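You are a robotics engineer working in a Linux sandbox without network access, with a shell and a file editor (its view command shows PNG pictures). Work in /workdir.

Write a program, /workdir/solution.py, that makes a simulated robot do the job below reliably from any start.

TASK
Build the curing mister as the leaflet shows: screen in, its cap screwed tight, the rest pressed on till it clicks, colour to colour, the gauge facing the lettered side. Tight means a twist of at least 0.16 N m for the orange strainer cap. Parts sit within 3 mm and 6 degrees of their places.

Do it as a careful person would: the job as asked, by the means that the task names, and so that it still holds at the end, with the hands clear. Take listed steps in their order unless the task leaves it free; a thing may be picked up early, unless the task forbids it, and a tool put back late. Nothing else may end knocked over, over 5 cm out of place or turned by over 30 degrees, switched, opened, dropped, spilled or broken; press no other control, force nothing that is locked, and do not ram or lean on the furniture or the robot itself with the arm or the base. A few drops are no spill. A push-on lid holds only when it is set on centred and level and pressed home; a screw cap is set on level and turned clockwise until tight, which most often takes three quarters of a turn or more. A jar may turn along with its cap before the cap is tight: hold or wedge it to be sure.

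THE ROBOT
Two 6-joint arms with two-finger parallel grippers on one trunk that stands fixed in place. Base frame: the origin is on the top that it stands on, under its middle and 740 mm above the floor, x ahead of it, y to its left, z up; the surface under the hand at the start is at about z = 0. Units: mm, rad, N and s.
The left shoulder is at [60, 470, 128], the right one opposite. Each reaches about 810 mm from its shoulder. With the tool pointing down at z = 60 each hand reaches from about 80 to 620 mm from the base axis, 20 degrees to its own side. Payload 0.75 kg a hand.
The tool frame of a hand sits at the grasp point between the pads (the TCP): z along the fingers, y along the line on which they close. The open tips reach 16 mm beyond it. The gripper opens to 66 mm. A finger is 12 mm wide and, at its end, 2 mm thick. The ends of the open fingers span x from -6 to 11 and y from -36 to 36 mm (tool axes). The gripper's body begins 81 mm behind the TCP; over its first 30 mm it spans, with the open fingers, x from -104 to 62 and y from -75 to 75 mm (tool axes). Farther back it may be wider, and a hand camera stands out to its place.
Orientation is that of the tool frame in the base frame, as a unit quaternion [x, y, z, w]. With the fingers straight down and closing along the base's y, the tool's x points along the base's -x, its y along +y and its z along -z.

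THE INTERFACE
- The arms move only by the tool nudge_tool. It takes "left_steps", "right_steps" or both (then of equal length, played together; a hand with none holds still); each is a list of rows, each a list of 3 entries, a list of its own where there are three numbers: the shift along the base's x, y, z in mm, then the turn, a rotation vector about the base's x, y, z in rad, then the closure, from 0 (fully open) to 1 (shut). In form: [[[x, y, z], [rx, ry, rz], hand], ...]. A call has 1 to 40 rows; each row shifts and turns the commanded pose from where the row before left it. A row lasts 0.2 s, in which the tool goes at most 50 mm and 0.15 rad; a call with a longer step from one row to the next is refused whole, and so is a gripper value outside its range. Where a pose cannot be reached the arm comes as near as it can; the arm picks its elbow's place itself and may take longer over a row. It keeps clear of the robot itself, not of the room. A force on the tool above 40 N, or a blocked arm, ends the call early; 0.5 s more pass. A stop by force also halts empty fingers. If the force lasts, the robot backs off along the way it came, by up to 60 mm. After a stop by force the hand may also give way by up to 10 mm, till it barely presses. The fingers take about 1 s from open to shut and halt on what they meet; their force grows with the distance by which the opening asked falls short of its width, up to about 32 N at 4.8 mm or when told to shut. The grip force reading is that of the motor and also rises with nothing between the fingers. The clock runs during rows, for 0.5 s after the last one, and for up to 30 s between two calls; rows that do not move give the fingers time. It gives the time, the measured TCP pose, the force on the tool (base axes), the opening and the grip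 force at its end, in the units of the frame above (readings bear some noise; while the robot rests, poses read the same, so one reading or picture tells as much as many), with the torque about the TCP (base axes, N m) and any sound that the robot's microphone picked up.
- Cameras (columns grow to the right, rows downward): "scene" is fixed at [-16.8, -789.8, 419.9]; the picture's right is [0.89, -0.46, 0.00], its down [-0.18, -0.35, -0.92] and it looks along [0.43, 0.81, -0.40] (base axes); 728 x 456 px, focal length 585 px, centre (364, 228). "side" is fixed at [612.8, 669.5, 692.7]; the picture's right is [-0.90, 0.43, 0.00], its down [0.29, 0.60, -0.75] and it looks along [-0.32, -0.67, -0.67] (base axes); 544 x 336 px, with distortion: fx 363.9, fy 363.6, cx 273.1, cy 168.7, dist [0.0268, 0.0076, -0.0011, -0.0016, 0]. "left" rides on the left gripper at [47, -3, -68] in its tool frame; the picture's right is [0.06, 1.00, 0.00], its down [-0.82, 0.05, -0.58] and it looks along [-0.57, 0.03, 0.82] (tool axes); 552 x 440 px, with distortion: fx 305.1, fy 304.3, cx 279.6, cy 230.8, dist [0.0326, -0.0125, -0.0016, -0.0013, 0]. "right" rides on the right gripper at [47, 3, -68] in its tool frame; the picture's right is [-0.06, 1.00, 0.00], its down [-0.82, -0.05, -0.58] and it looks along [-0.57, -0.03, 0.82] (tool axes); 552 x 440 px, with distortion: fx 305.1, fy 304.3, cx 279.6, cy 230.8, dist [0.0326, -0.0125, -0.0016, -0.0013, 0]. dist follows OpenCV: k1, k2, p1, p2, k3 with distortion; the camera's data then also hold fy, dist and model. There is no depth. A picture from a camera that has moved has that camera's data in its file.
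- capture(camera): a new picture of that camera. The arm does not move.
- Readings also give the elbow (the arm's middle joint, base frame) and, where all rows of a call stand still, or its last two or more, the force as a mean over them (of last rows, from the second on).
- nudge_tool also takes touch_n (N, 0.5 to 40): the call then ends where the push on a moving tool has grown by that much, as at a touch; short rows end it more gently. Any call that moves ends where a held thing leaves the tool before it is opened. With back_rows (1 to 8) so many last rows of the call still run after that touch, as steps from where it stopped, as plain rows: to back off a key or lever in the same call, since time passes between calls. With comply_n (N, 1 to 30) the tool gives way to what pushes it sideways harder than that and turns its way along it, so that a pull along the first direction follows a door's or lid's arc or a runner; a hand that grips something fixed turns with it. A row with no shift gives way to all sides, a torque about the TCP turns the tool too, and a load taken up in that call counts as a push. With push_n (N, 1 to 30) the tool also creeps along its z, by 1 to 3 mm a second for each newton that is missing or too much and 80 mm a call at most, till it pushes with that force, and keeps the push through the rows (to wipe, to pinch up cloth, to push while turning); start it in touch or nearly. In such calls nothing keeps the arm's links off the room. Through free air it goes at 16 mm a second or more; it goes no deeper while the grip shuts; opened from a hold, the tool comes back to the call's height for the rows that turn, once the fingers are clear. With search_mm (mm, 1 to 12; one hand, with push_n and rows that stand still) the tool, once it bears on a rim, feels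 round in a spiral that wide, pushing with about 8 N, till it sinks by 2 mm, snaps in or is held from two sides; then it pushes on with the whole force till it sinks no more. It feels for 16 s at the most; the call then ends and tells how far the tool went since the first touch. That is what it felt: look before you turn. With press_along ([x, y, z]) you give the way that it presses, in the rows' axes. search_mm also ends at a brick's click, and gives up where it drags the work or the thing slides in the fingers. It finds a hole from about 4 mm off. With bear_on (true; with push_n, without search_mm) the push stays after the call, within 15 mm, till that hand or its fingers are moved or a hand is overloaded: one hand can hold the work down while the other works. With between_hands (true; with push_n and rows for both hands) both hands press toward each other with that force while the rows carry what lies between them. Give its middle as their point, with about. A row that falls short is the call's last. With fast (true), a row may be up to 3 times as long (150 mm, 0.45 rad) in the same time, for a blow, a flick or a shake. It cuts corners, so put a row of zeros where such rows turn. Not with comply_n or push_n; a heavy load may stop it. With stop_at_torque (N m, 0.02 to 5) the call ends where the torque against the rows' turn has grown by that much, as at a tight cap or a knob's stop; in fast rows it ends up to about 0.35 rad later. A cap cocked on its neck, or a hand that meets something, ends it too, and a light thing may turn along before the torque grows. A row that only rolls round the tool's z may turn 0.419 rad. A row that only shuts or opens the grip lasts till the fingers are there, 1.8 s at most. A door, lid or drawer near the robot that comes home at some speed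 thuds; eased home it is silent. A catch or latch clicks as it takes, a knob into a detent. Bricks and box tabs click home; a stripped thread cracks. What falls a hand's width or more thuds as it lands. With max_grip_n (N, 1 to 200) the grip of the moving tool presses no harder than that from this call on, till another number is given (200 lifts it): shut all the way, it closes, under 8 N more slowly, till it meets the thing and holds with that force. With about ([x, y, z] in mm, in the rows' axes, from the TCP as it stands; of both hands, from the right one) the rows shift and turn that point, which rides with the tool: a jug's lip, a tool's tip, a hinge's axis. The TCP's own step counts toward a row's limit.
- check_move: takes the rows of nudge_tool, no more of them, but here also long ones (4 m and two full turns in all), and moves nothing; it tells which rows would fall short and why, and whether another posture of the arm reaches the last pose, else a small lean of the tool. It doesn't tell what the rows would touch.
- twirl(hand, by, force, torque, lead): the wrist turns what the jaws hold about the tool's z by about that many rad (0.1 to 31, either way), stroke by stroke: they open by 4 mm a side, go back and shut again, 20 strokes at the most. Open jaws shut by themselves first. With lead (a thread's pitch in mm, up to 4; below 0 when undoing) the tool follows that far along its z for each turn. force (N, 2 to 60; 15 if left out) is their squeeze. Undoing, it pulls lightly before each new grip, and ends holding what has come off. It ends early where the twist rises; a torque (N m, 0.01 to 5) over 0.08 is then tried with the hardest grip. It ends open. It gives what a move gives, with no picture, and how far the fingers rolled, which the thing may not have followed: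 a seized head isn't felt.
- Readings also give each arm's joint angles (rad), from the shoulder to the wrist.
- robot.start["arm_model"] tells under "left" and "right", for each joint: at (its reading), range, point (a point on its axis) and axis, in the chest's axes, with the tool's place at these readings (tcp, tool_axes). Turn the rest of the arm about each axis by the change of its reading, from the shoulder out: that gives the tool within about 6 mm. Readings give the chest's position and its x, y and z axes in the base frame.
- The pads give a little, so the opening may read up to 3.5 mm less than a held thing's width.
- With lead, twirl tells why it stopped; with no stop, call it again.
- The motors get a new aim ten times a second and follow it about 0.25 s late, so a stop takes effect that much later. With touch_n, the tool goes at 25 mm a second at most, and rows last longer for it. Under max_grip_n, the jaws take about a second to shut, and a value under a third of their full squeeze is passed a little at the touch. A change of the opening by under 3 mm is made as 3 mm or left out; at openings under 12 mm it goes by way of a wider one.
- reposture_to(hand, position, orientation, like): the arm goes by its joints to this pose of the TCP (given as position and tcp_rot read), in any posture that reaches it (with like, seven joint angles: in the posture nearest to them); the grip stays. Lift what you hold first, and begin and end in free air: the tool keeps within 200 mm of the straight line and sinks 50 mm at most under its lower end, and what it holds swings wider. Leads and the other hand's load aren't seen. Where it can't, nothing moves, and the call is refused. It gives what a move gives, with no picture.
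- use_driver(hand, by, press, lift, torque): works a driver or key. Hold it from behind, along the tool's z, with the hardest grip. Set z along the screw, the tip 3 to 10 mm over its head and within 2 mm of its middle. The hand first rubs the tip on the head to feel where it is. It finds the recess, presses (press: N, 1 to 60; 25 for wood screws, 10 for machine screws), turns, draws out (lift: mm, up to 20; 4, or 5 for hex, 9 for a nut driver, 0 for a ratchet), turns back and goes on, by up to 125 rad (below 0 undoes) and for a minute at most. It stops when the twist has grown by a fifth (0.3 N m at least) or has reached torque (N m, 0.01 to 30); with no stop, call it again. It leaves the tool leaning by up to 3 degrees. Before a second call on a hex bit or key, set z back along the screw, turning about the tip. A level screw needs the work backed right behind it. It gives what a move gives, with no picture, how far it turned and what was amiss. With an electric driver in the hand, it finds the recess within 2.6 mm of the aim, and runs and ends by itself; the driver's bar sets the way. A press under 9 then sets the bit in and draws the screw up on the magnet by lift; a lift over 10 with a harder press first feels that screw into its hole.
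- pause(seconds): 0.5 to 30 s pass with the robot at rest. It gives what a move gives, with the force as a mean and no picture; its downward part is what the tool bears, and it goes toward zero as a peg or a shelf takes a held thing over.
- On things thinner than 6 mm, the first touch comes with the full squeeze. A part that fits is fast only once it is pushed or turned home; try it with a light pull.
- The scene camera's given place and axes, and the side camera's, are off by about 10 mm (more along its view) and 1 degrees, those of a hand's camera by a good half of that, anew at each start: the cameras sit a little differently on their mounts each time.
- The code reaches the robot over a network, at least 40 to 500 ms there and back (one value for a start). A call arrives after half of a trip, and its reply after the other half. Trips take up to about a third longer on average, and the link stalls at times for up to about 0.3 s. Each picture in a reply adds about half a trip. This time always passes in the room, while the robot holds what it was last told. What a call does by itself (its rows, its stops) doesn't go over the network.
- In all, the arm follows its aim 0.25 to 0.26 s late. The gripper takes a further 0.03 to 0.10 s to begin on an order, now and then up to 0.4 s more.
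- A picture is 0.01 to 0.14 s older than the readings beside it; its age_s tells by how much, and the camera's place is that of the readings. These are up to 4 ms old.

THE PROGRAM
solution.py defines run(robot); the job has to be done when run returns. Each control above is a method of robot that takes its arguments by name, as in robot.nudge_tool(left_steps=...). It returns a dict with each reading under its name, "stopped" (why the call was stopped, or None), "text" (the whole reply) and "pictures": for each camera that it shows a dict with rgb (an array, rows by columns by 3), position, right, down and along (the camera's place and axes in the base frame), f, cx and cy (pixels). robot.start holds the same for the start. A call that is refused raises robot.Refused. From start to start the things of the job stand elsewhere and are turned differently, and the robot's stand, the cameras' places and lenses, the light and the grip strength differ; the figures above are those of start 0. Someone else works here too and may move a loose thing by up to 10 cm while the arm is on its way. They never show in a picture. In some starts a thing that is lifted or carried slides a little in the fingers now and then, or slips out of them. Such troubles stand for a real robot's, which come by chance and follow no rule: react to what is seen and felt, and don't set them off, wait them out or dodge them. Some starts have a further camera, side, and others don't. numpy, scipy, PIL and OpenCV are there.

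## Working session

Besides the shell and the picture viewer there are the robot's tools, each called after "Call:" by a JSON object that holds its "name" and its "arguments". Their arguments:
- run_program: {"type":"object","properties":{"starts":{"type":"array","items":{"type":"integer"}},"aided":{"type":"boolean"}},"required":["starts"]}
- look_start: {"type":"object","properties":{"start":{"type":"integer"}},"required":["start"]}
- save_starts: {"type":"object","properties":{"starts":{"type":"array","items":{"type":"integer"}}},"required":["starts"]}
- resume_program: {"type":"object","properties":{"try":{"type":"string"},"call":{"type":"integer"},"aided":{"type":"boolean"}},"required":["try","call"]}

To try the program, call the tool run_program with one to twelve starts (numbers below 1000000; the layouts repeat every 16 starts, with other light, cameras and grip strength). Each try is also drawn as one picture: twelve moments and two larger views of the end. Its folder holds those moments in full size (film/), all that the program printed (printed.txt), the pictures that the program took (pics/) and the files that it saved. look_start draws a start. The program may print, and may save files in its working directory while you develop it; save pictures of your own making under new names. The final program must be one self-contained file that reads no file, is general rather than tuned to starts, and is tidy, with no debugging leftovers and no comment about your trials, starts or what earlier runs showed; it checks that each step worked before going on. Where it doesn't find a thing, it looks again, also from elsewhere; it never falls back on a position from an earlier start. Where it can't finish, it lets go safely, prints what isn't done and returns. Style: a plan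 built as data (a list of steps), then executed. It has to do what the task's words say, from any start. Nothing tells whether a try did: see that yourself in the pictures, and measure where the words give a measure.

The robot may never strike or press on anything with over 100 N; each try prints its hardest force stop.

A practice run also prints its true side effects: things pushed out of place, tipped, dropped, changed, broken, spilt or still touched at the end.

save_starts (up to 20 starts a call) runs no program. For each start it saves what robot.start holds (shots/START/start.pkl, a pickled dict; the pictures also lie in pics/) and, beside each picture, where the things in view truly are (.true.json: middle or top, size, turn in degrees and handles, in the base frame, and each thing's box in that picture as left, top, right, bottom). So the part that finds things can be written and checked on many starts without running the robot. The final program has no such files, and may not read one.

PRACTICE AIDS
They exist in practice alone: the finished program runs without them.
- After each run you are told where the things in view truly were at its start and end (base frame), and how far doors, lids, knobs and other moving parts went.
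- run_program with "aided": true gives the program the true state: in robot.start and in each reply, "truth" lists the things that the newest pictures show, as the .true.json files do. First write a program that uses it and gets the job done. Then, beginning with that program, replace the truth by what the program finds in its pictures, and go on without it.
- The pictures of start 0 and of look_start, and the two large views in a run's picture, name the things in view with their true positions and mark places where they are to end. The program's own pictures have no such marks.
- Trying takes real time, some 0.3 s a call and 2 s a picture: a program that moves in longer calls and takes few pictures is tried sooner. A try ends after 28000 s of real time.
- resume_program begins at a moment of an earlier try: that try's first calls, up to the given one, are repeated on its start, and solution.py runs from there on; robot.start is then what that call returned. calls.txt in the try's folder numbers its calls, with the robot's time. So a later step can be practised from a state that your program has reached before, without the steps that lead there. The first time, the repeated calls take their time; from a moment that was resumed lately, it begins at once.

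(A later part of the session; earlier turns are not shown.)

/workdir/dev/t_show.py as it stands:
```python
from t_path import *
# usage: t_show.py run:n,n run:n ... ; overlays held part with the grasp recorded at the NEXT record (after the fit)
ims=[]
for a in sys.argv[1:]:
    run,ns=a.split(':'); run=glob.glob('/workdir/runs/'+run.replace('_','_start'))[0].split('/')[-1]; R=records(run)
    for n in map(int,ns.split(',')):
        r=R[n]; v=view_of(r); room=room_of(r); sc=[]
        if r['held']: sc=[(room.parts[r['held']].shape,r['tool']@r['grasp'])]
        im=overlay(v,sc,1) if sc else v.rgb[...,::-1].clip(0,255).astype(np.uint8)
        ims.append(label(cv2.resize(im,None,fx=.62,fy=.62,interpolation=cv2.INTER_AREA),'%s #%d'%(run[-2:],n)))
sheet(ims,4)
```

```bash
cd /workdir/dev && python3 t_show.py 029_93:85,86,87,88,89 029_101:112,113,114,115,116,117,118 2>&1 | tail -3; cd ..; sed -n '325,400p' runs/029_start101/log.txt | cut -c1-190; sed -n '362,380p' runs/029_start93/log.txt | cut -c1-190
```

```text
 641  1116   77    settle> True [ 0.3 -0.6  0.4]
 644  1120   77    find_in_hand> #112 sup 0.86 n 181 change [ 0.3  0.2  0.2 -0.7  0.4 -0.3] y 0.3 w 38.2 err [ 0.4 -1.3 -2.4] tilt 92/91
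 644  1120   77    right_way_round> #112 0.20
 644  1120   77   lower_onto 
 647  1130   80    find_in_hand> #113 sup 0.79 n 177 change [-0.1  0.1  0.9 -0.1  0.7  0.3] y 0.4 w 38.2 err [-2.  -3.4  0.4] tilt 1/0
 647  1130   80    right_way_round> #113 0.19
 647  1130   80    take_in> #113 True sup 0.94 n 389 moved [-0.5 -0.8  0.4 -0.1]
 649  1132   80    find_in_hand> #114 sup 0.84 n 174 change [ 0.2 -0.  -0.  -0.8  0.5 -1.2] y 0.4 w 38.2 err [-1.3 -2.7 -0.1] tilt 1/1
 649  1132   80    right_way_round> #114 0.17
 649  1132   80    take_in> #114 True sup 0.92 n 400 moved [-0.1 -0.3  0.1 -0. ]
 655  1139   80    settle> False [-0.  -0.4 -0.9]
 656  1145   80    wiggle_to> over [-0.   1.9  1.8] entry 10.5 F [-0.4, -6.2, 5.3] T [0.21, -0.16, 0.19] w 38.2
 656  1145   80   press_home lean 45 q2 2.00
 657  1146   80    push over [0.  1.7 1.2] tilt [-0.3  0.2  0.1] F [-0.8, -3.2, 9.4] T [0.19, 0.04, 0.23] w 38.2
 658  1147   80    push over [-0.2  1.9  0.7] tilt [-0.4  0.   0.2] F [0.8, -5.4, 14.9] T [-0.09, 0.09, -0.06] w 38.2
 659  1148   80    push over [-0.3  2.4  0. ] tilt [-0.2  0.2  0.3] F [3.3, -7.2, 17.1] T [-0.11, 0.06, -0.07] w 38.2
 660  1149   80    push over [-0.5  3.6 -1. ] tilt [-0.1  0.5  0.3] F [2.8, -8.8, 15.4] T [-0.23, -0.14, -0.29] w 38.2
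 663  1151   80    find_in_hand> #115 sup 0.87 n 158 change [-3.9 -0.3  0.2  1.  -5.1  0.6] y 0.1 w 37.9 err [-1.4 -2.4  1.4] tilt 4/4
 663  1151   80    right_way_round> #115 0.17
 663  1151   80    take_in> #115 True sup 0.92 n 345 moved [-0.1 -0.3  0.5 -0. ]
 663  1151   80    press_on_ledge gauge 7.1
 667  1157   80     push over [ 2.  -1.3 30.9] tilt [0.1 0.7 0.5] F [1.1, -1.5, -10.0] T [-0.26, -0.1, -0.2] w 54.0
 668  1158   80      push over [ 2.9 -1.7 34.3] tilt [0.1 0.4 0.3] F [2.3, -3.7, -8.0] T [-0.11, 0.09, 0.0] w 54.0
 668  1158   80     settle> True [ 0.8 -0.3  1. ]
 670  1161   80     push over [ 3.  -2.8 28.3] tilt [-0.1  0.4 -0. ] F [-0.2, -2.9, 12.3] T [0.28, 0.05, 0.28] w 0.0
 671  1162   80     push over [ 5.1  0.9 26.8] tilt [0.2 0.5 1. ] F [2.7, -4.0, 13.8] T [-0.26, 0.01, -0.14] w 0.0
 672  1163   80     push over [10.3 11.2 14.4] tilt [2.3 1.4 2.2] F [2.4, 5.3, 13.6] T [-0.09, -0.05, -0.21] w 0.0
 672  1163   80   let_go F [2.4, 5.3, 13.6] T [-0.09, -0.05, -0.21] w 0.0
 677  1173   81     take_in> #116 False sup 0.15 n 626 moved [-5.3  4.3 -0.3 -1.8]
 677  1173   81    fit_on_seat> #116 None
 681  1181   81     take_in> #117 False sup 0.11 n 1014 moved [-7.2 -3.6 10.2  0.6]
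 681  1181   81    fit_on_seat> #117 None
 684  1184   81     take_in> #118 False sup 0.17 n 1040 moved [ 0.   2.3 -1.5 -2.6]
 684  1184   81    fit_on_seat> #118 None
 684  1184   81   sits_right> False err [95.1 56.9 -0.5] tilt 0/0 TRUE off [1. 0. 1.] tilt 0 yaw 29 blk [272.0, 0.0] 55.0
 684  1184   81   SETBACK in press_on it is not seen on its seat
 684  1184   81  recover 
 686  1186   81  press_on gauge
 686  1186   81   inspect gauge
 692  1193   82    locate> #120 
 692  1193   82   search_near gauge
 698  1202   84     right_way_round> #122 0.00
 698  1202   84    locate> #122 gauge 0.47 err [-32.5 -69.5 -59.8] tilt 93/0
 698  1202   84   inspect gauge
 707  1218   85    locate> #124 
 707  1218   85   search_near gauge
 713  1230   86    locate> #126 
 713  1230   87    locate> #126 
 713  1230   87   survey 
 713  1230   87    find_block 
 718  1242   88     take_in> #127 True sup 0.79 n 830 moved [-1.1 -1.1 -0.1  0. ]
 721  1247   88     take_in> #128 True sup 0.80 n 1065 moved [-1.6 -0.7  0.7  0.1]
 739  1269   89    find_block 
 744  1280   91     take_in> #135 True sup 0.84 n 1305 moved [-0.5 -1.1 -0.4  0.2]
 747  1288   91     take_in> #136 True sup 0.85 n 872 moved [-0.1 -0.7  0.   0.2]
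 765  1312  100     right_way_round> #142 0.29
 765  1312  100    locate> #142 hose tail 0.96 err [ 1.  -0.2 -1.9] tilt 97/97; yellow knob 0.97 err [-1.5 -1.9 -1.9] tilt 0/0; red knob 0.96 err [-2.2 -2.  -3.7] tilt 0/0; green knob 0.95 e
 765  1312  110     right_way_round> #142 0.00
 765  1312  110    locate> #142 gauge 0.67 err [-2.1 -1.3  0.5] tilt 1/0
 765  1312  110   survey> board [355.6   41.17] missing []
 765  1312  110   inspect gauge
 771  1340  112     right_way_round> #144 0.22
 771  1340  112    locate> #144 gauge 0.85 err [-0.3 -2.4 -0.4] tilt 1/0
 771  1340  112    right_way_round> #144 0.22
 771  1340  112   route> right lean 12 r 9 cost 0.6 spot None
 771  1340  112   pick gauge
 775  1349  112    judge #145 0.58 moved [-1.3  0.2  1.3 -0.1 -0.2 -0.1] err [-1.7 -2.2  0.9] tilt 0/0
 777  1352  112    settle> True [-0.1 -0.6 -0.9]
 780  1355  112    settle> True [-0.9 -0.2  0.2]
 783  1359  112    find_in_hand> #146 sup 0.75 n 162 change [-0.1 -0.8  0.9  0.9 -0.4  0.1] y -0.9 w 19.2 err [-1.1 -1.4 -0.4] tilt 1/1
 783  1359  112    right_way_round> #146 0.00
 783  1359  112   lower_onto 
 786  1362  112    find_in_hand> #147 sup 0.71 n 160 change [ 0.2 -0.  -0.6 -0.3 -0.1  0.7] y -0.9 w 19.2 err [-1.9 -2.1  0.4] tilt 1/0
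 786  1362  112    right_way_round> #147 0.00
 786  1362  113    take_in> #147 True sup 0.70 n 393 moved [ 0.   0.1 -0.5  0. ]
 788  1364  113    find_in_hand> #148 sup 0.73 n 154 change [ 0.1 -0.1  0.2  0.2  0.3 -0.4] y -1.0 w 19.2 err [-1.8 -1.1 -0.3] tilt 1/1
 662  1134   71   sits_right> True err [-0.3  2.2 -1.1] tilt 0/3 TRUE off [ 1. -0.  1.] tilt 3 yaw -108 blk [351.0, 2.0] -27.0
 662  1134   71  press_on> DONE red nozzle
 662  1134   71  press_on green nozzle
 662  1134   71   inspect green nozzle
 669  1147   72    locate> #113 
 669  1147   72   search_near green nozzle
 675  1156   72    locate> #115 
 675  1156   72    locate> #115 green nozzle 0.91 err [ 0.   4.3 -1.9] tilt 95/90
 675  1156   72   inspect green nozzle
 681  1170   73    locate> #117 green nozzle 0.96 err [ 0.   3.6 -0.2] tilt 90/90
 681  1170   73   route> NO ROUTE
 681  1170   73   make_room green nozzle
 681  1170   73     route> NO ROUTE
 681  1170   73     route> NO ROUTE
 681  1170   74     route> NO ROUTE
 681  1170   74     route> NO ROUTE
 681  1170   74    in_the_way> []
 681  1170   74    SETBACK in make_room no grip leads to the seat
 681  1170   74  recover 
```

View /workdir/view/m.png

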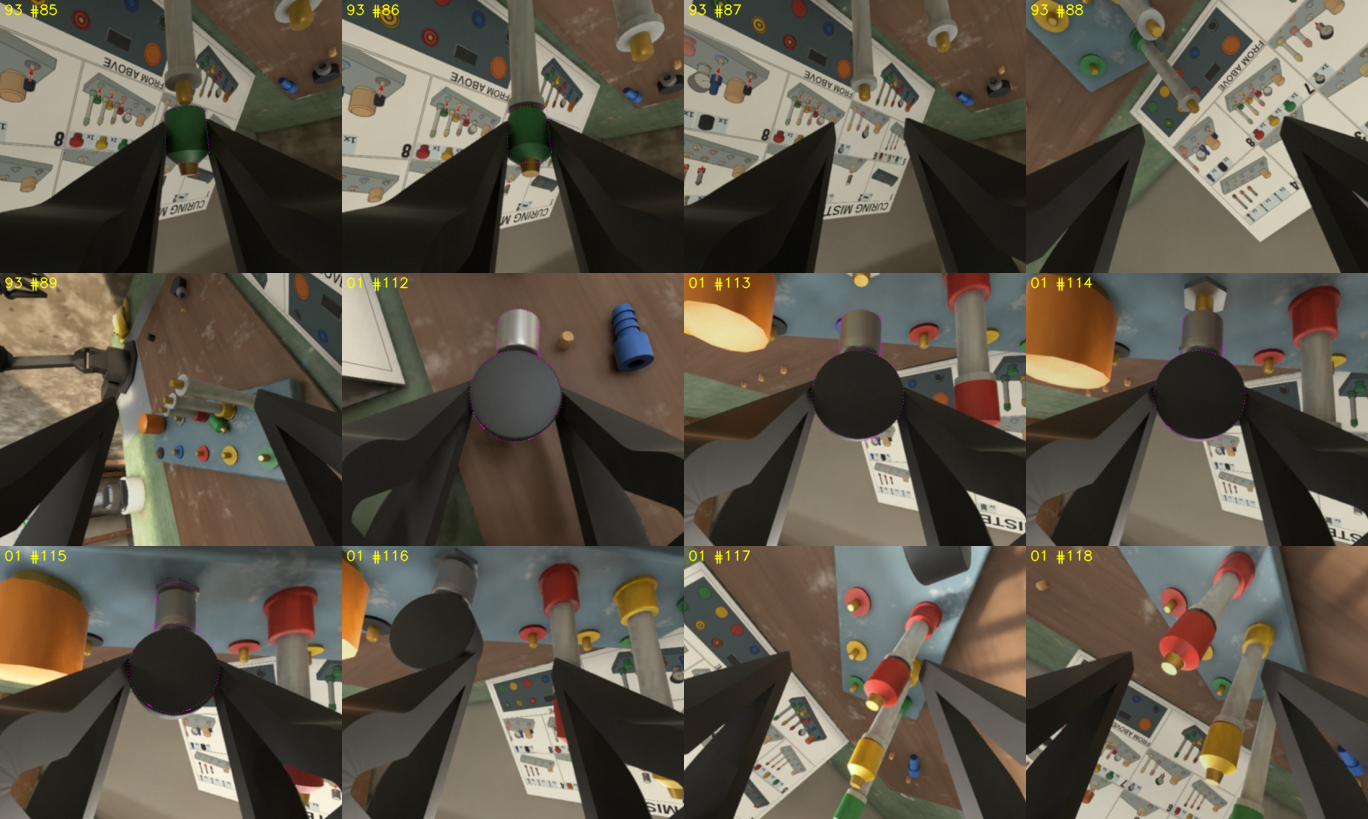

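```bash
cd /workdir && wc -l src/*.py && cat src/80_building.py
```

```text
   137 src/10_geometry.py
   182 src/20_shapes.py
   125 src/25_parts.py
    34 src/30_colours.py
   240 src/35_vision.py
   167 src/38_room.py
   277 src/40_search.py
    72 src/45_calibration.py
   198 src/50_arm.py
   289 src/60_planning.py
   190 src/70_watching.py
   395 src/80_building.py
    56 src/90_plan.py
  2362 total
# ---------------------------------------------------------------- handling the parts

GRIP_FORCE = 200
# With this grip the pads slip on the cap at about twice the twist asked for, so the thread cannot strip.
TURNING_GRIP_FORCE = 10
THREAD_LENGTH, THREAD_PITCH, CAP_ROOM = 6.0, 2.0, 23.0
CAP_HEIGHTS = (0, THREAD_LENGTH, 2 * THREAD_LENGTH)
PUSHES, HARDEST_PUSH = (4, 9, 14, 18, 22, 26, 30), 29.0
GRIP_PLAY, LEDGE_PLAY = 1.25, 6.0
# Where a socket is tried, one after the other: ahead and to the side of where the spigot is seen.
TRIED_OFFSETS = ((0, 0), (-1.6, 0), (-0.8, 1.6), (-0.8, -1.6), (1.6, 0), (-3.2, 0), (1, 2), (1, -2))


class Builder(Watcher):
    """The steps of the job; each checks its result and raises a Setback where it is not right."""

    def pick(self, part, leg):
        arm, part.pose = leg.arm, part.pose @ leg.spin
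        planned = part.pose @ leg.grip
        self.travel(arm, arm.joints_for(planned @ shift(z=-BACK_OFF)), self.planner.opening(arm, part, planned, leg.radius))
        view = arm.look()
        merit, pose = judge(self.room, part, part.pose, [view], [view.cells], (18, 12, 8, 5, 3, 2))
        part.confirmed = False
        if merit < 0.45:
            raise Setback("it is not where it was")
        part.pose, pads = pose, apply(pose @ leg.grip, PAD)
        target = shift(*pads) @ turn(Z, between(planned, pose @ leg.grip)[5]) @ frame(planned[:3, :3], 0) @ shift(*-PAD)
        if self.planner.grip_costs(arm, part, target[None], leg.radius, LIFT, lenient=True)[0] >= NEVER:
            raise Setback("the grip is blocked")
        arm.straight(target @ shift(z=-18))
        arm.settle(target @ shift(z=-18), apply(target, PAD - [0, 0, 18]), 1.5, 3.0, tries=3)
        arm.straight(shift(z=1.0) @ target, 5.0)
        arm.settle(target, pads, 1.2, 1.3, tries=4, free=False)
        if norm(apply(arm.tool, PAD) - pads) > 5:
            self.let_go(arm, part, leg.radius)
            raise Setback("the hand does not get there")
        arm.set_width(0, max_grip_n=GRIP_FORCE)
        if not -4.5 < arm.width - 2 * leg.radius < 2:
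            self.let_go(arm, part, max(leg.radius, arm.width / 2))
            raise Setback("the fingers did not close on it")
        arm.held, arm.radius, arm.grasp = part, leg.radius, inv(arm.tool) @ pose
        arm.grasp[1, 3] -= apply(inv(arm.tool), pads)[1]
        part.held, part.pose = True, None
        if leg.spot is not None or not self.room.on_spigot(part, pose):
            arm.straight(shift(z=LIFT) @ arm.tool, 6.0)
        self.look_in_hand(arm)

    def look_in_hand(self, arm):
        """Measures how the part sits in the fingers, and returns the picture."""
        part, view = arm.held, arm.look()
        if arm.width < 2 * arm.radius - 6:
            self.forget_held(arm)
            raise Setback("it slipped out of the fingers")
        fit = find_in_hand(part, arm.grasp, view, [(self.room.assembly, self.room.block)])
        if fit.support < 0.4 or fit.count < 20:
            raise Setback("it does not sit in the fingers as it should")
        arm.grasp = inv(view.tool) @ fit.pose
        if right_way_round(part, fit.pose, [view]) < -0.04:
            arm.grasp = look_alike(part, arm.grasp)
            raise Setback("it is the other way round")
        return view

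    def forget_held(self, arm):
        """Notes that the part has left the hand, somewhere near it."""
        part, arm.held = arm.held, None
        part.held = part.confirmed = False
        self.last_seen[part] = part.middle(arm.tool @ arm.grasp)
        if norm(self.last_seen[part] - part.middle(self.room.seat(part))) < 30:
            part.pose = self.room.seat(part)

    def open_fingers(self, arm, part, radius):
        arm.relax()
        arm.set_width(self.planner.opening(arm, part, arm.tool, radius), max_grip_n=GRIP_FORCE)
        if arm.held:
            self.forget_held(arm)

    def let_go(self, arm, part, radius):
        self.open_fingers(arm, part, radius)
        arm.straight(shift(z=3) @ arm.tool @ shift(z=-BACK_OFF), 6.0)

    def set_down(self, arm, spot, measure=True):
        """Puts the held part on the table, to take it again in another way."""
        part = arm.held
        spot = self.planner.best_spin(arm, arm.radius, spot, LIFT)
        self.travel(arm, arm.joints_for(shift(z=LIFT) @ spot @ inv(arm.grasp)))
        if measure:
            self.look_in_hand(arm)
        target = spot @ inv(arm.grasp)
        arm.straight(shift(z=6) @ target)
        arm.settle(shift(z=4) @ target, spot[:3, 3] + [0, 0, 4], 4.0, 2.5, tries=2)
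        for depth in (3, 6, 9):
            arm.straight(shift(z=-depth) @ target, 2.0, free=False)
            if arm.tool[2, 3] - target[2, 3] > 2.5 - depth and arm.tool[2, 3] - target[2, 3] < 1.5:
                break
        rest = arm.tool @ arm.grasp
        self.let_go(arm, part, arm.radius)
        view = arm.look()
        merit, part.pose = judge(self.room, part, frame(spot[:3, :3], [*rest[:2, 3], spot[2, 3]]), [view], [view.cells], (14, 9, 5, 3, 2))
        part.confirmed = merit > 0.55

    def sight(self, arm):
        """Measures the held part and the block in one picture."""
        self.calibration.loosen_block()
        if not self.block_in_place(arm, self.look_in_hand(arm)):
            self.block_in_doubt = True
            raise Setback("the block is not where it was")

    def over_seat(self, arm):
        """The held part's origin in the frame of its seat."""
        return (inv(self.room.seat(arm.held)) @ arm.tool @ arm.grasp)[:3, 3]

    def lower_onto(self, arm, is_in=lambda arm: True):
        """Brings the held part over its spigot or well and feels it a few millimetres in, till the given check agrees."""
        part, room = arm.held, self.room
        spin = inv(room.seat(part)) @ self.planner.best_spin(arm, arm.radius, room.seat(part), part.entry + LIFT)

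        def aim(height, offset=(0, 0)):
            place = room.seat(part) @ shift(z=part.entry + height) @ spin
            tool = place @ inv(arm.grasp)
            ahead = unit(np.cross(tool[:3, 1], [0, 0, 1]))
            aside = shift(*ahead * np.sign(ahead @ tool[:3, 2]) * offset[0] + tool[:3, 1] * offset[1])
            return aside @ tool, (aside @ place)[:3, 3]

        def sight():
            self.sight(arm)
            if self.planner.grip_costs(arm, part, aim(3 - part.entry)[0][None], arm.radius, part.entry, lenient=True)[0] >= NEVER:
                raise Setback("it has shifted in the fingers")

        self.travel(arm, arm.joints_for(aim(LIFT)[0]))
        sight()
        if part.bore > 10:
            arm.settle(*aim(LIFT - 5), 2.0, 3.0)
        for offset in TRIED_OFFSETS:
            arm.straight(aim(7)[0], 6.0)
            sight()
            arm.settle(*aim(4, offset), 0.6, 1.8)
            if self.over_seat(arm)[2] > part.entry + 12:
                raise Setback("something is in the way")
            for radius, force in ((1.8, 4), (3.2, 5)):
                arm.wiggle_to(*aim(-2.5, offset), radius, force)
                if self.over_seat(arm)[2] < part.entry - 3:
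                    if is_in(arm):
                        return
                    break
        raise Setback("it does not go in")

    def slides_in(self, arm):
        """Lowers the held part on into its well; whether it is then seen upright and well inside."""
        arm.straight(shift(z=-self.over_seat(arm)[2]) @ arm.tool, 2.0, free=False)
        self.sight(arm)
        return self.over_seat(arm)[2] < arm.held.entry / 2 and tilt_of(arm.tool @ arm.grasp) < 12 * DEG

    @staticmethod
    def bear_down(arm, point, depth, play):
        """Presses straight down on a point that is to sink by about the depth, harder and harder; True once it has clicked.

        Gives up where the point strays by more than the play, since then something slides.
        """
        sunk, in_tool = arm.joints_for(shift(z=-depth) @ arm.tool), apply(inv(arm.tool), point)
        for force in PUSHES:
            went = apply(arm.tool, in_tool) - point
            if arm.clicked or max(norm(went[:2]), -went[2] - depth) > play:
                break
            if not arm.follow([sunk + arm.wind_up(point, force)], free=False) or arm.push > HARDEST_PUSH:
                break
        return arm.clicked

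    def press_home(self, arm):
        """Presses the held part down on its spigot."""
        part = arm.held
        if not self.bear_down(arm, (arm.tool @ arm.grasp)[:3, 3], self.over_seat(arm)[2], GRIP_PLAY):
            arm.relax()
            self.sight(arm)
            if self.over_seat(arm)[2] > part.entry - 2.5 or norm(self.over_seat(arm)[:2]) > LEDGE_PLAY:
                raise Setback("it does not go in")
            self.press_on_ledge(arm, part, max(self.over_seat(arm)[2], 1) + 4)

    def press_on_ledge(self, arm, part, height):
        """For a part that slides in the fingers: lets go of it, shuts the fingers this high over its ledge and presses on that."""
        self.open_fingers(arm, part, arm.radius)
        ledge = apply(self.room.seat(part), np.array([0, 0, part.ledge]))
        tips = apply(arm.tool, np.array([[x, 0, FINGER_TIP] for x in (-2.5, 7.4)]))
        target = shift(*(ledge - apply(arm.tool, PAD))[:2], ledge[2] + height - tips[:, 2].min()) @ arm.tool
        arm.straight(target, 4.0)
        arm.settle(target, ledge + [0, 0, height], 1.0, 1.5, tries=4)
        arm.set_width(0)
        self.bear_down(arm, ledge, height + arm.tool[2, 3] - target[2, 3], LEDGE_PLAY)

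    def fit_on_seat(self, arm, part, view, heights=(0,)):
        """The part's step from its seat as the picture shows it, or None if it does not show there."""
        room = self.room
        self.calibration.loosen_block()
        if not self.block_in_place(arm, view, [(part.shape, room.seat(part))]):
            return None
        seat, prior = room.seat(part), stiffness((1, 1, 4, 2, 2, 0.5 if part.round else 10))
        fit = max((fit_edges(part.shape, seat @ shift(z=height), [view], prior, [(room.assembly, room.block)], (9, 6, 4, 3, 2))
                   for height in heights), key=lambda fit: fit.support)
        return between(seat, fit.pose) if fit.support > 0.45 and fit.count > 15 else None

    def sits_right(self, arm, part, heights=(0,), slant=6 * DEG):
        """Whether the part is seen on its seat, from where the hand is or from one of two other sides."""
        views = [arm.look()]
        while True:
            miss = self.fit_on_seat(arm, part, views[-1], heights)
            if miss is not None and norm(miss[:3] - [0, 0, np.clip(miss[2], 0, max(heights))]) < 3 and norm(miss[3:]) < slant:
                return True
            if len(views) == 3:
                return False
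            views.append(self.look_at(arm, part.middle(self.room.seat(part)), 140 + 0.6 * part.length, 40, views, part))

    def still_on(self, part, heights=(0,)):
        """Whether the part was put on in an earlier attempt and is there; if it is not, it counts as loose again."""
        if part.fitted:
            self.room.set_fitted(part, False)
            part.pose, part.confirmed, there = self.room.seat(part), False, True
            try:
                arm = self.nearest_arm(part.middle())
                self.look_at(arm, part.middle(), 140 + 0.6 * part.length, 50, but=part)
                there = self.sits_right(arm, part, heights, 11 * DEG)
            finally:
                if there:
                    self.room.set_fitted(part, True)
        return part.fitted

    def take(self, part, aside=False):
        """Picks the part up, and sets it down again unless that grip serves at its seat. Returns the leg, or None."""
        self.find(part)
        leg = self.planner.route(part, aside)
        if leg:
            posture = leg.arm.joints_for(part.pose @ leg.spin @ leg.grip)
            leg.arm.failed_postures.append(posture)
            self.pick(part, leg)
            leg.arm.failed_postures.pop()
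            if leg.spot is not None:
                self.set_down(leg.arm, leg.spot)
        return leg

    def make_room(self, part):
        """For a part that cannot be taken: doubts its pose, and finds the risers that may be in the way or moves a part that is."""
        unseen, part.confirmed = self.room.unseen_risers(), False
        if unseen:
            self.find(unseen[0])
        elif not any(self.take(other, aside=True) for other in self.planner.in_the_way(part)):
            raise Setback("no grip leads to the seat")

    def bring_to_block(self, part):
        """Fetches the part, by way of the table where one grip does not do, and returns the arm that holds it."""
        for _ in range(6):
            leg = self.take(part)
            if leg is None:
                self.make_room(part)
            elif leg.spot is None:
                return leg.arm
        raise Setback("no grip leads to the seat")

    def release_on_seat(self, arm, part):
        """Lets go of the part and says whether it then sits right."""
        part.pose = self.room.seat(part)
        self.let_go(arm, part, arm.radius)
        return self.sits_right(arm, part)

    def leave_on_seat(self, part):
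        """Counts the part as fitted, and lets go of it if it is still held."""
        if part.held:
            self.let_go(self.active, part, self.active.radius)
        self.room.set_fitted(part, True)

    def press_on(self, part):
        if self.still_on(part):
            return
        for arm in self.arms:
            arm.heard = ""
        try:
            arm = self.bring_to_block(part)
            if not self.room.on_spigot(part, arm.tool @ arm.grasp):
                self.lower_onto(arm)
            self.press_home(arm)
            if not self.release_on_seat(arm, part):
                raise Setback("it is not seen on its seat")
        finally:
            if any(arm.clicked for arm in self.arms):
                self.leave_on_seat(part)
        if not part.fitted:
            raise Setback("it does not click")

    def drop_in(self, part):
        arm = self.bring_to_block(part)
        self.lower_onto(arm, self.slides_in)
        if not self.release_on_seat(arm, part):
            raise Setback("it is not seen in the well")
        self.room.set_fitted(part, True)

    def screw_on(self, part):
        if not self.still_on(part, CAP_HEIGHTS):
            arm = self.bring_to_block(part)
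            self.lower_onto(arm)
            self.leave_on_seat(part)
        self.tighten(part)

    def tighten(self, part):
        """Turns the cap stroke by stroke, till it is down and has thrice in a row resisted, or long slipped in the pads."""
        with self.room.apart(part, THREAD_LENGTH):
            arm, tools = self.planner.stroke(part)
        twists, height, resisted, turns_when_down = [], THREAD_LENGTH, 0, 0.0
        for _ in range(int(8 * POSES_PER_TURN / len(tools))):
            with self.room.apart(part, height):
                height = self.grip_cap(arm, part, tools[0], height)
                twists.append(self.turn_cap(arm, part, tools, height, twists))
                self.let_go(arm, part, CAP_ROOM)
            resisted = resisted + 1 if np.isnan(twists[-1][-1]) else 0
            turns_when_down += len(tools) / POSES_PER_TURN * (height < THREAD_PITCH / 2 and not resisted)
            if resisted:
                self.find_block(arm, 2)
            if (resisted >= 3 and height < THREAD_LENGTH / 2) or turns_when_down > 1.5:
                return
            if resisted >= 5:
                break
        raise Setback("it does not screw down")

    def grip_cap(self, arm, part, tool, height):
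        """Takes the cap with a grip that can slip, and returns how high it is over its seat."""
        target = self.room.seat(part) @ shift(z=height) @ tool
        self.travel(arm, arm.joints_for(target @ shift(z=-BACK_OFF)), self.planner.opening(arm, part, target, CAP_ROOM))
        miss = self.fit_on_seat(arm, part, arm.look(), CAP_HEIGHTS)
        if miss is None:
            self.block_in_doubt = True
            raise Setback("it is not seen on the well")
        part.pose = self.room.seat(part) @ shift(z=miss[2])
        target = part.pose @ tool
        arm.straight(target)
        arm.settle(target, apply(target, PAD), 1.0, 1.5, tries=4)
        arm.set_width(0, max_grip_n=TURNING_GRIP_FORCE)
        return miss[2]

    def turn_cap(self, arm, part, tools, height, earlier):
        """One stroke. Returns the twist after each step, and NaN from where it has risen above that of earlier strokes."""
        tools = part.pose @ tools
        pads, width = apply(tools[0], PAD), arm.width
        tools = shift(*(apply(arm.tool, PAD) - pads)) @ tools
        steps = tools[1:len(tools) - (len(tools) - 1) % 3].reshape(-1, 3, 4, 4)
        twists, rises = np.full(len(steps) + 1, np.nan), [0]
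        for index, step in enumerate(steps):
            went = arm.follow(list(arm.joints_for(step) + arm.wind_up(pads, 3 * (height > THREAD_LENGTH - THREAD_PITCH))), free=False)
            usual = [stroke[index] for stroke in earlier if not np.isnan(stroke[index])]
            twists[index] = arm.twist(pads)
            rises.append(twists[index] - np.median(usual or twists[:index + 1]))
            if not went or rises[-1] > 0.22 or min(rises[-2:]) > 0.12 or arm.width < width - 2:
                twists[max(index - 1, 0):] = np.nan
                return twists
        twists[-1] = 0
        return twists

    def put_aside(self, arm):
        """Puts the held part down wherever its grip allows."""
        part, options = arm.held, []
        for stack, cost in self.planner.placements(part):
            poses = stack.reshape(-1, 4, 4)
            options += zip(self.planner.grip_costs(arm, part, poses @ inv(arm.grasp), arm.radius, LIFT) + cost, poses)
        cost, pose = min(options, key=lambda option: option[0])
        if cost < NEVER:
            self.set_down(arm, pose, measure=False)
            part.confirmed = False
        else:
            pose = arm.tool @ arm.grasp
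            spot = min(self.planner.free_spots(part), key=lambda spot: norm(spot - shoulder(arm.side)))
            pose = shift(*(spot - part.middle(pose))) @ pose
            pose = shift(z=-self.room.gap(part, pose)) @ pose
            self.travel(arm, arm.joints_for(shift(z=LIFT) @ pose @ inv(arm.grasp)))
            arm.straight(shift(z=2) @ pose @ inv(arm.grasp), free=False)
            self.let_go(arm, part, arm.radius)

    def finish(self):
        """Empties the hands, if need be where they are, and takes them out of the way."""
        for arm in self.arms:
            if arm.held:
                self.use(arm)
                self.let_go(arm, arm.held, arm.radius)
        self.park()

    def recover(self):
        """After a setback: gets clear, finds the block again if need be, and empties the hands."""
        arm = self.active
        if arm:
            arm.relax()
            if arm.held and self.planner.clearance(arm, arm.joints[None], arm.width, loaded=True)[0] < 12:
                arm.straight(shift(z=LIFT) @ arm.tool, 4.0, free=False)
        for arm in self.arms:
            if arm.held and arm.width < 2 * arm.radius - 6:
                self.forget_held(arm)
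        if self.block_in_doubt:
            self.find_block(min(self.arms, key=lambda arm: (arm.held is not None, arm is not self.active)), 2)
            self.block_in_doubt = False
        for arm in self.arms:
            if arm.held:
                self.put_aside(arm)
```

```bash
cd /workdir && cat src/60_planning.py
```

```text
# ---------------------------------------------------------------- planning

LEANS = np.array([0, 12, 24, 34, 44, 54, 64, 78, 95, 112, 126, 140]) * DEG
LEANS_FROM_SOCKET = np.array([158, 178]) * DEG
FINGER_PLAYS = np.array([7.0, 5.5, 4.0])
BACK_OFF, LIFT = 38.0, 32.0
RELAY_COST, AWKWARD, NEVER = 3.0, 16.0, 1e6
POSES_PER_TURN = 72


class Setback(Exception):
    """Something did not go as planned."""


@dataclass
class Leg:
    """One pick and place. grip: the tool's pose in the part's frame, once that is turned by spin; spot: None for its seat."""
    arm: Arm
    spin: np.ndarray
    grip: np.ndarray
    radius: float
    spot: np.ndarray
    cost: float


class Grips:
    """The tool's poses in the part's frame for its holds, at all leans that clear it; leaning forward puts the camera below."""

    def __init__(self, part, makeshift=False):
        leans = np.r_[LEANS, LEANS_FROM_SOCKET] if part.stands_on_head or part.bore else LEANS
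        rows, tools, leans = [], [], np.unique(np.r_[leans, -leans])
        for hold in part.holds:
            if makeshift or not hold.makeshift:
                poses = shift(z=hold.height) @ turn(Z, hold.spin * DEG) @ turn(X, hold.slant * DEG) @ turn(Y, np.pi - leans) @ shift(*-PAD)
                fingers, body = (clearance(cylinders(part.shape, np.eye(4)), apply(poses, spheres[:, :3]), spheres[:, 3])
                                 for spheres in gripper_spheres(2 * hold.radius))
                fits = (fingers > -1) & (body > 2)
                rows += [(hold.radius, lean, hold.makeshift) for lean in leans[fits]]
                tools += list(poses[fits])
        self.tools, (self.radii, self.leans, self.makeshift) = np.array(tools), np.array(rows).T

    def __len__(self):
        return len(self.tools)


def spun(part, poses, count=24):
    """Each pose, or stack of poses, turned about the part's axis in all ways that make no difference."""
    if not part.round:
        return poses[..., None, :, :]
    level = np.arctan2(poses[..., 2, 1], poses[..., 2, 0]) * (abs(poses[..., 2, 2]) < 0.8)
    return poses[..., None, :, :] @ turn(Z, level[..., None] + np.arange(count) * 2 * np.pi / count)


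def posture_cost(joints, margin=0.0):
    """Grows as the elbow nears its stretch and the wrist its ends."""
    near_end = np.maximum(0.15 - np.minimum(joints - JOINT_LOW, JOINT_HIGH - joints), 0) / 0.15
    cost = (np.maximum(0.95 - joints[..., 2], 0) / 0.2) ** 2 + (near_end[..., 3:] ** 2).sum(-1) + 0.1 * joints[..., 3] ** 2
    return np.where(within_limits(joints, margin), cost, NEVER)


def lean_cost(part, leans):
    """At the seat a leaning hand presses badly, and its camera may see the part end on or miss the block."""
    end_on = np.exp(-((leans + 28 * DEG) / (25 * DEG)) ** 2) + 2 * part.hides_foot * (leans < -20 * DEG)
    return (leans / (42 * DEG)) ** 2 * (1 + part.seat[2] / 100) + 2 * end_on + 2.5 * (leans > 50 * DEG)


class Planner:
    """Chooses paths, viewpoints and grips that keep clear of the room."""

    def __init__(self, room, arms):
        self.room, self.arms = room, arms

    def clearance(self, arm, joints, width, but=None, enough=20.0, loaded=False):
        """Distance of hand and forearm from all things; the fingertips may come close to the floor."""
        spheres = np.vstack(gripper_spheres(width) + ((shape_spheres(arm.held.shape, arm.grasp),) if loaded else ()))
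        elbow, wrist, _ = links(arm.side, joints)
        forearm = np.linspace(elbow[:, :3, 3], wrist[:, :3, 3], 6, axis=1)[:, 2:]
        centres = np.concatenate([apply(arm.tool_at(joints), spheres[:, :3]), forearm], 1)
        radii = np.r_[spheres[:, 3], [42] * 4]
        return np.min([clearance(self.room.floors(), centres, radii, enough) + 3.5,
                       clearance(self.room.things(but), centres, radii, enough), 0.6 * foot_room(arm.side, joints)], axis=0)

    def waypoints(self, arm, ends, width):
        """Joint readings that a way between the ends may pass through: the ends, retreats from them, and detours."""
        found = []
        for end in ends:
            found += [arm.joints_for(shift(z=up) @ arm.tool_at(end) @ shift(z=-back))
                      for up, back in ((25, 0), (50, 0), (0, 60), (50, 50), (110, 0), (30, 130), (110, 70), (180, 40))]
            found += [end + [0, -up, fold, 0, 0, 0] for up, fold in ((0.15, 0.1), (0.35, 0.25), (0.6, 0.5))]
        detours = ends[0] + (ends[1] - ends[0]) * RANDOM.uniform(-0.2, 1.2, (400, 6)).clip(0, 1)
        detours += RANDOM.normal([0, -0.2, 0, 0, 0, 0], 0.4, detours.shape) * RANDOM.random((400, 1))
        detours = detours[within_limits(detours)]
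        detours = detours[self.clearance(arm, detours, width, enough=30.0, loaded=arm.held is not None) > 28]
        return np.vstack([ends, np.array(found)[within_limits(np.array(found), -0.03)], detours[:120]])

    def path(self, arm, goal, width):
        """Joint readings that lead to the goal's, closer together where there is little room."""
        def line(start, end):
            count = int(max(norm(between(arm.tool_at(start), arm.tool_at(end))[:3]) / 14, abs(end - start).max() / 0.05)) + 2
            joints = np.linspace(start, end, count)
            return joints, self.clearance(arm, joints, width, enough=60.0, loaded=arm.held is not None)

        def toll(joints, room):
            away = norm(arm.tool_at(joints)[:, None, :3, 3] - arm.tool_at(ends)[:, :3, 3])
            wanted, needed = (np.minimum((spares - play + slope * away).min(1), most)
                              for play, slope, most in ((2, 0.2, 28), (4, 0.08, 12)))
            return np.inf if (room < needed).any() else 0.4 * max((wanted - room).max(), 0)

        ends = np.array([arm.joints, goal])
        spares, nodes, lines = np.minimum(line(*ends)[1][[0, -1]], 15), self.waypoints(arm, ends, width), {}
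        lengths = norm((nodes[:, None] - nodes) * [2, 2, 1.5, 0.5, 0.7, 0.3]) + 0.1
        unchecked, route = np.ones(lengths.shape), []
        while not route or not all(edge in lines for edge in route):
            before, node, route = dijkstra(lengths + 0.01 * len(lines) * unchecked, indices=0, return_predecessors=True)[1], 1, []
            if before[1] < 0 or len(lines) > 600:
                raise Setback("no clear way")
            while node:
                route, node = [(before[node], node)] + route, before[node]
            for edge in route:
                if edge not in lines:
                    lines[edge], unchecked[edge] = line(*nodes[list(edge)]), 0
                    lengths[edge] += (extra := toll(*lines[edge]))
                    if extra:
                        route = []
                        break
        path = []
        for joints, room in (lines[edge] for edge in route):
            steps = norm(np.diff(arm.tool_at(joints)[:, :3, 3], axis=0)) / np.clip(0.7 * room[1:], 8, 40)
            rows = np.r_[0, np.cumsum(np.maximum(steps, abs(np.diff(joints, axis=0)).max(1) / 0.12))]
            shares = np.interp(np.linspace(0, rows[-1], int(rows[-1] + 1.99))[1:], rows, np.linspace(0, 1, len(rows)))
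            path += [joints[0] + (joints[-1] - joints[0]) * share for share in shares]
        return path or [goal]

    def hidden(self, lines, but=None):
        """For lines of sight, each given as points, whether they graze something."""
        return clearance(self.room.things(but), lines, np.zeros(lines.shape[1]), 12.0) < 12

    def viewpoint(self, arm, target, distance, elevation, earlier=(), but=None):
        """Joint readings from which the camera sees the target, from another side than in the earlier views."""
        count = 4000
        rise, away = np.minimum(elevation + RANDOM.normal(0, 12, count), 88), distance * RANDOM.uniform(0.95, 1.9, count) ** 1.3
        bearing, roll = RANDOM.uniform(-np.pi, np.pi, (2, count))
        cameras = (shift(*target) @ turn(Z, bearing) @ turn(Y, (90 + rise) * DEG) @ turn(Z, roll)
                   @ turn(X, -8 * DEG))
        ways = rotate(cameras, np.array([[0, -np.sin(8 * DEG), np.cos(8 * DEG)]]))[:, 0]
        cameras[:, :3, 3] -= ways * away[:, None]
        joints = arm.joints_for(cameras @ inv(arm.mount))
        costs = (posture_cost(joints) + 0.7 * norm((joints - arm.joints) * [1, 1, 1, 0.7, 0.7, 0.6])
                 + ((rise - elevation) / 14) ** 2 + 5 * (away / distance - 1))
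        for view in earlier:
            costs += 3 * np.exp(-(norm(ways - unit(target - view.camera[:3, 3])) / 0.6) ** 2)
        best = np.argsort(costs)[:250]
        room = self.clearance(arm, joints[best], OPEN_WIDTH, enough=30.0, loaded=arm.held is not None)
        sight = target - ways[best, None] * np.linspace(30, distance, 16)[:, None]
        hidden = self.hidden(sight, but)
        costs = costs[best] + 3 * hidden + (30 - room) / 5 + NEVER * (room < 18)
        if costs.min() >= NEVER:
            raise Setback("no place to look from")
        return joints[best[costs.argmin()]]

    def opening(self, arm, part, tool, radius):
        """The widest opening around the part that does not bring the fingers too near to other things."""
        widths, joints = np.minimum(2 * (radius + FINGER_PLAYS), OPEN_WIDTH), arm.joints_for(np.array([tool, tool @ shift(z=-BACK_OFF / 2)]))
        return max(widths, key=lambda width: self.clearance(arm, joints, width, part, 4.0).min() + 0.1 * width)

    def grip_costs(self, arm, part, tools, radius, rise, lenient=False):
        """Cost of holding the part with each tool pose, coming in along the fingers and rising with it.

        lenient: for a grip that is already planned, the margins may be used up.
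        """
        flat, costs = tools.reshape(-1, 4, 4), np.full(tools[..., 0, 0].size, NEVER)
        needed, margin = (-0.7, -0.06) if lenient else (2.0, 0.0)
        rows = np.nonzero((flat[:, 2, 2] < -0.35 - 2 * margin) & (abs(flat[:, 2, 1]) < 0.25))[0]
        costs[rows], least, opened = 0, np.full(len(costs), 15.0), 2 * (radius + FINGER_PLAYS[-1])
        for up, back, width in ((0, 0, opened), (0, BACK_OFF, opened), (rise, 0, 2 * radius)):
            joints = arm.joints_for(shift(z=up) @ flat[rows] @ shift(z=-back))
            failures = sum(6 * np.exp(-(norm(joints - failed) / 0.3) ** 2) for failed in arm.failed_postures)
            costs[rows] = np.maximum(costs[rows], posture_cost(joints, margin) + failures)
            joints, rows = joints[costs[rows] < NEVER], rows[costs[rows] < NEVER]
            if len(rows):
                least[rows] = np.minimum(least[rows], self.clearance(arm, joints, width, part, 15.0))
                rows = rows[least[rows] > needed]
        costs += np.where(least > needed, (6 / np.maximum(least, 2)) ** 2, NEVER) + (flat[:, 2, 1] / 0.15) ** 2
        costs += 10 * np.maximum(2 - least, 0)
        return costs.reshape(tools.shape[:-2])

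    def cost_table(self, part, grips, poses, rise):
        """Costs by pose, arm and grip, and spin, for a stack of spun poses."""
        costs = np.zeros((len(poses), len(self.arms), len(grips), poses.shape[1]))
        for index, arm in enumerate(self.arms):
            for radius in np.unique(grips.radii):
                same = grips.radii == radius
                costs[:, index, same] = self.grip_costs(arm, part, poses[:, None] @ grips.tools[same, None], radius, rise)
        return costs.reshape(len(poses), -1, poses.shape[1])

    def free_spots(self, part, count=36):
        """Places on the table to set the part down, spread out around the block."""
        room, reach = self.room, part.length / 2
        points = np.c_[RANDOM.uniform([100, -350], [520, 400], (1500, 2)), np.zeros(1500)]
        points[:, 2] = room.ground(points)
        spare = distances(np.array(room.things()), points + [0, 0, 10]).min(1) - reach
        points = points[room.in_work_area(points) & (spare > 25) & (abs(room.beyond_board(points)) > reach + 12)]
        spots = []
        for point in sorted(points, key=lambda point: abs(point[1]) + RANDOM.uniform(0, 100)):
            if len(spots) < count and all(norm(point - spot) > 35 + 0.12 * abs(point[1]) for spot in spots):
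                spots.append(point)
        return np.array(spots).reshape(-1, 3)

    def placements(self, part):
        """Stacks of spun poses in which the part can be set down, standing and lying, with what each costs."""
        spots = self.free_spots(part)
        places = shift(*spots.T)[:, None] @ turn(Z, np.arange(8) * 45 * DEG + RANDOM.uniform(0, 1, (len(spots), 1)))
        lying = (places @ turn(Y, part.lying) @ shift(z=-part.length / 2)).reshape(-1, 4, 4)
        if part.round:
            standing, lying = spun(part, places[:, 0], 12), spun(part, lying, 2)
        else:
            standing, lying = places.reshape(-1, 1, 4, 4), (lying[::3, None] @ turn(Z, np.array([90, -90]) * DEG)).reshape(-1, 1, 4, 4)
        lying = shift(z=-self.room.gap(part, lying[:, 0]))[:, None] @ lying
        stacks = [(standing, (part.length / part.holds[0].radius / 6) ** 2), (lying, 0.7)]
        return stacks + [(turned_over(part, standing), 1.0)] * bool(part.stands_on_head or part.bore)

    def first_leg(self, part, grips, aside):
        """The first leg of the cheapest way to the seat, by up to two stops on the table; aside: by at least one."""
        poses = spun(part, np.array([part.pose] + [turned_over(part, part.pose)] * part.reversible))
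        picks = self.cost_table(part, grips, poses, LIFT)
        first = picks.min((0, 2)) + np.tile(grips.makeshift, len(self.arms))
        last = self.cost_table(part, grips, spun(part, self.room.seat(part)[None]), part.entry + LIFT).min((0, 2))
        last += np.tile(lean_cost(part, grips.leans) + NEVER * grips.makeshift, len(self.arms))
        onward, stops = np.minimum(last, 10) if aside else last.copy(), [None] * len(last)
        if first.min() < NEVER and (aside or (first + last).min() > min(first.min() + last.min() + RELAY_COST, NEVER)):
            stacks = self.placements(part)
            tables = [self.cost_table(part, grips, stack, LIFT) for stack, _ in stacks]
            holds, spins = np.vstack([table.min(2) for table in tables]), np.vstack([table.argmin(2) for table in tables])
            places = [(spun_poses, cost) for stack, cost in stacks for spun_poses in stack]
            for must_stop in (False, aside):
                by_place = holds + ((holds + onward).min(1) + [cost for _, cost in places] + RELAY_COST)[:, None]
                for grip in np.nonzero((by_place.min(0) < onward) | must_stop)[0]:
                    place = by_place[:, grip].argmin()
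                    onward[grip], stops[grip] = by_place[place, grip], places[place][0][spins[place, grip]]
        best = (first + onward).argmin()
        pose = poses[np.unravel_index(picks[:, best].argmin(), picks[:, best].shape)]
        return Leg(self.arms[best // len(grips)], inv(part.pose) @ pose, grips.tools[best % len(grips)],
                   grips.radii[best % len(grips)], stops[best], first[best] + onward[best])

    def route(self, part, aside=False):
        """The next leg for the part, by a makeshift hold if need be; None if it cannot be taken."""
        leg = self.first_leg(part, Grips(part), aside)
        if leg.cost > AWKWARD:
            leg = min(leg, self.first_leg(part, Grips(part, makeshift=True), aside), key=lambda leg: leg.cost)
        return leg if leg.cost < NEVER else None

    def in_the_way(self, part):
        """Loose parts without which there would be a route for the part, the decisive one first."""
        places, poses = np.array([part.middle(), self.room.seat(part)[:3, 3]]), {}
        try:
            for other in sorted(self.room.loose(part), key=lambda other: norm(other.middle() - places).min() - other.length / 2)[:4]:
                poses[other], other.pose = other.pose, shift(z=-1000)
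                if self.route(part):
                    return list(poses)[::-1]
            return []
        finally:
            for other, pose in poses.items():
                other.pose = pose

    def best_spin(self, arm, radius, pose, rise):
        """The pose turned about the held part's axis in the way that suits the arm, and its camera's view, best."""
        poses = spun(arm.held, pose, 48)
        tools, over = poses @ inv(arm.grasp), np.array([0, 0, rise - LIFT + 7])
        sight = pose[:3, 3] + over + ((tools @ arm.mount)[:, None, :3, 3] - pose[:3, 3]) * np.linspace(0.35, 1, 8)[:, None]
        costs = self.grip_costs(arm, arm.held, tools, radius, rise, lenient=True) + 3 * self.hidden(sight)
        if costs.min() >= NEVER:
            raise Setback("the grip does not suit the place")
        return poses[costs.argmin()]

    def stroke(self, part):
        """The arm and the tool poses, in the seat's frame, for the best clockwise stroke about the seat's axis."""
        grips, spins = Grips(part), turn(Z, -np.arange(POSES_PER_TURN) * 2 * np.pi / POSES_PER_TURN)
        costs = self.cost_table(part, grips, (self.room.seat(part) @ spins)[None], 8.0)[0]
        best = 0, None, None
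        for index, row in enumerate(np.tile(costs, 2)):
            ease = np.exp(-(grips.leans[index % len(grips)] / (30 * DEG)) ** 2)
            for first in range(POSES_PER_TURN):
                run = np.cumprod(row[first:first + POSES_PER_TURN // 2 + 1] < 3.5).sum()
                value = ease * (1 / (1 + row[first:first + run])).sum()
                if run > 4 and value > best[0]:
                    best = value, self.arms[index // len(grips)], np.roll(spins, -first, 0)[:run] @ grips.tools[index % len(grips)]
        if not best[0]:
            raise Setback("no room to turn it")
        return best[1:]
```

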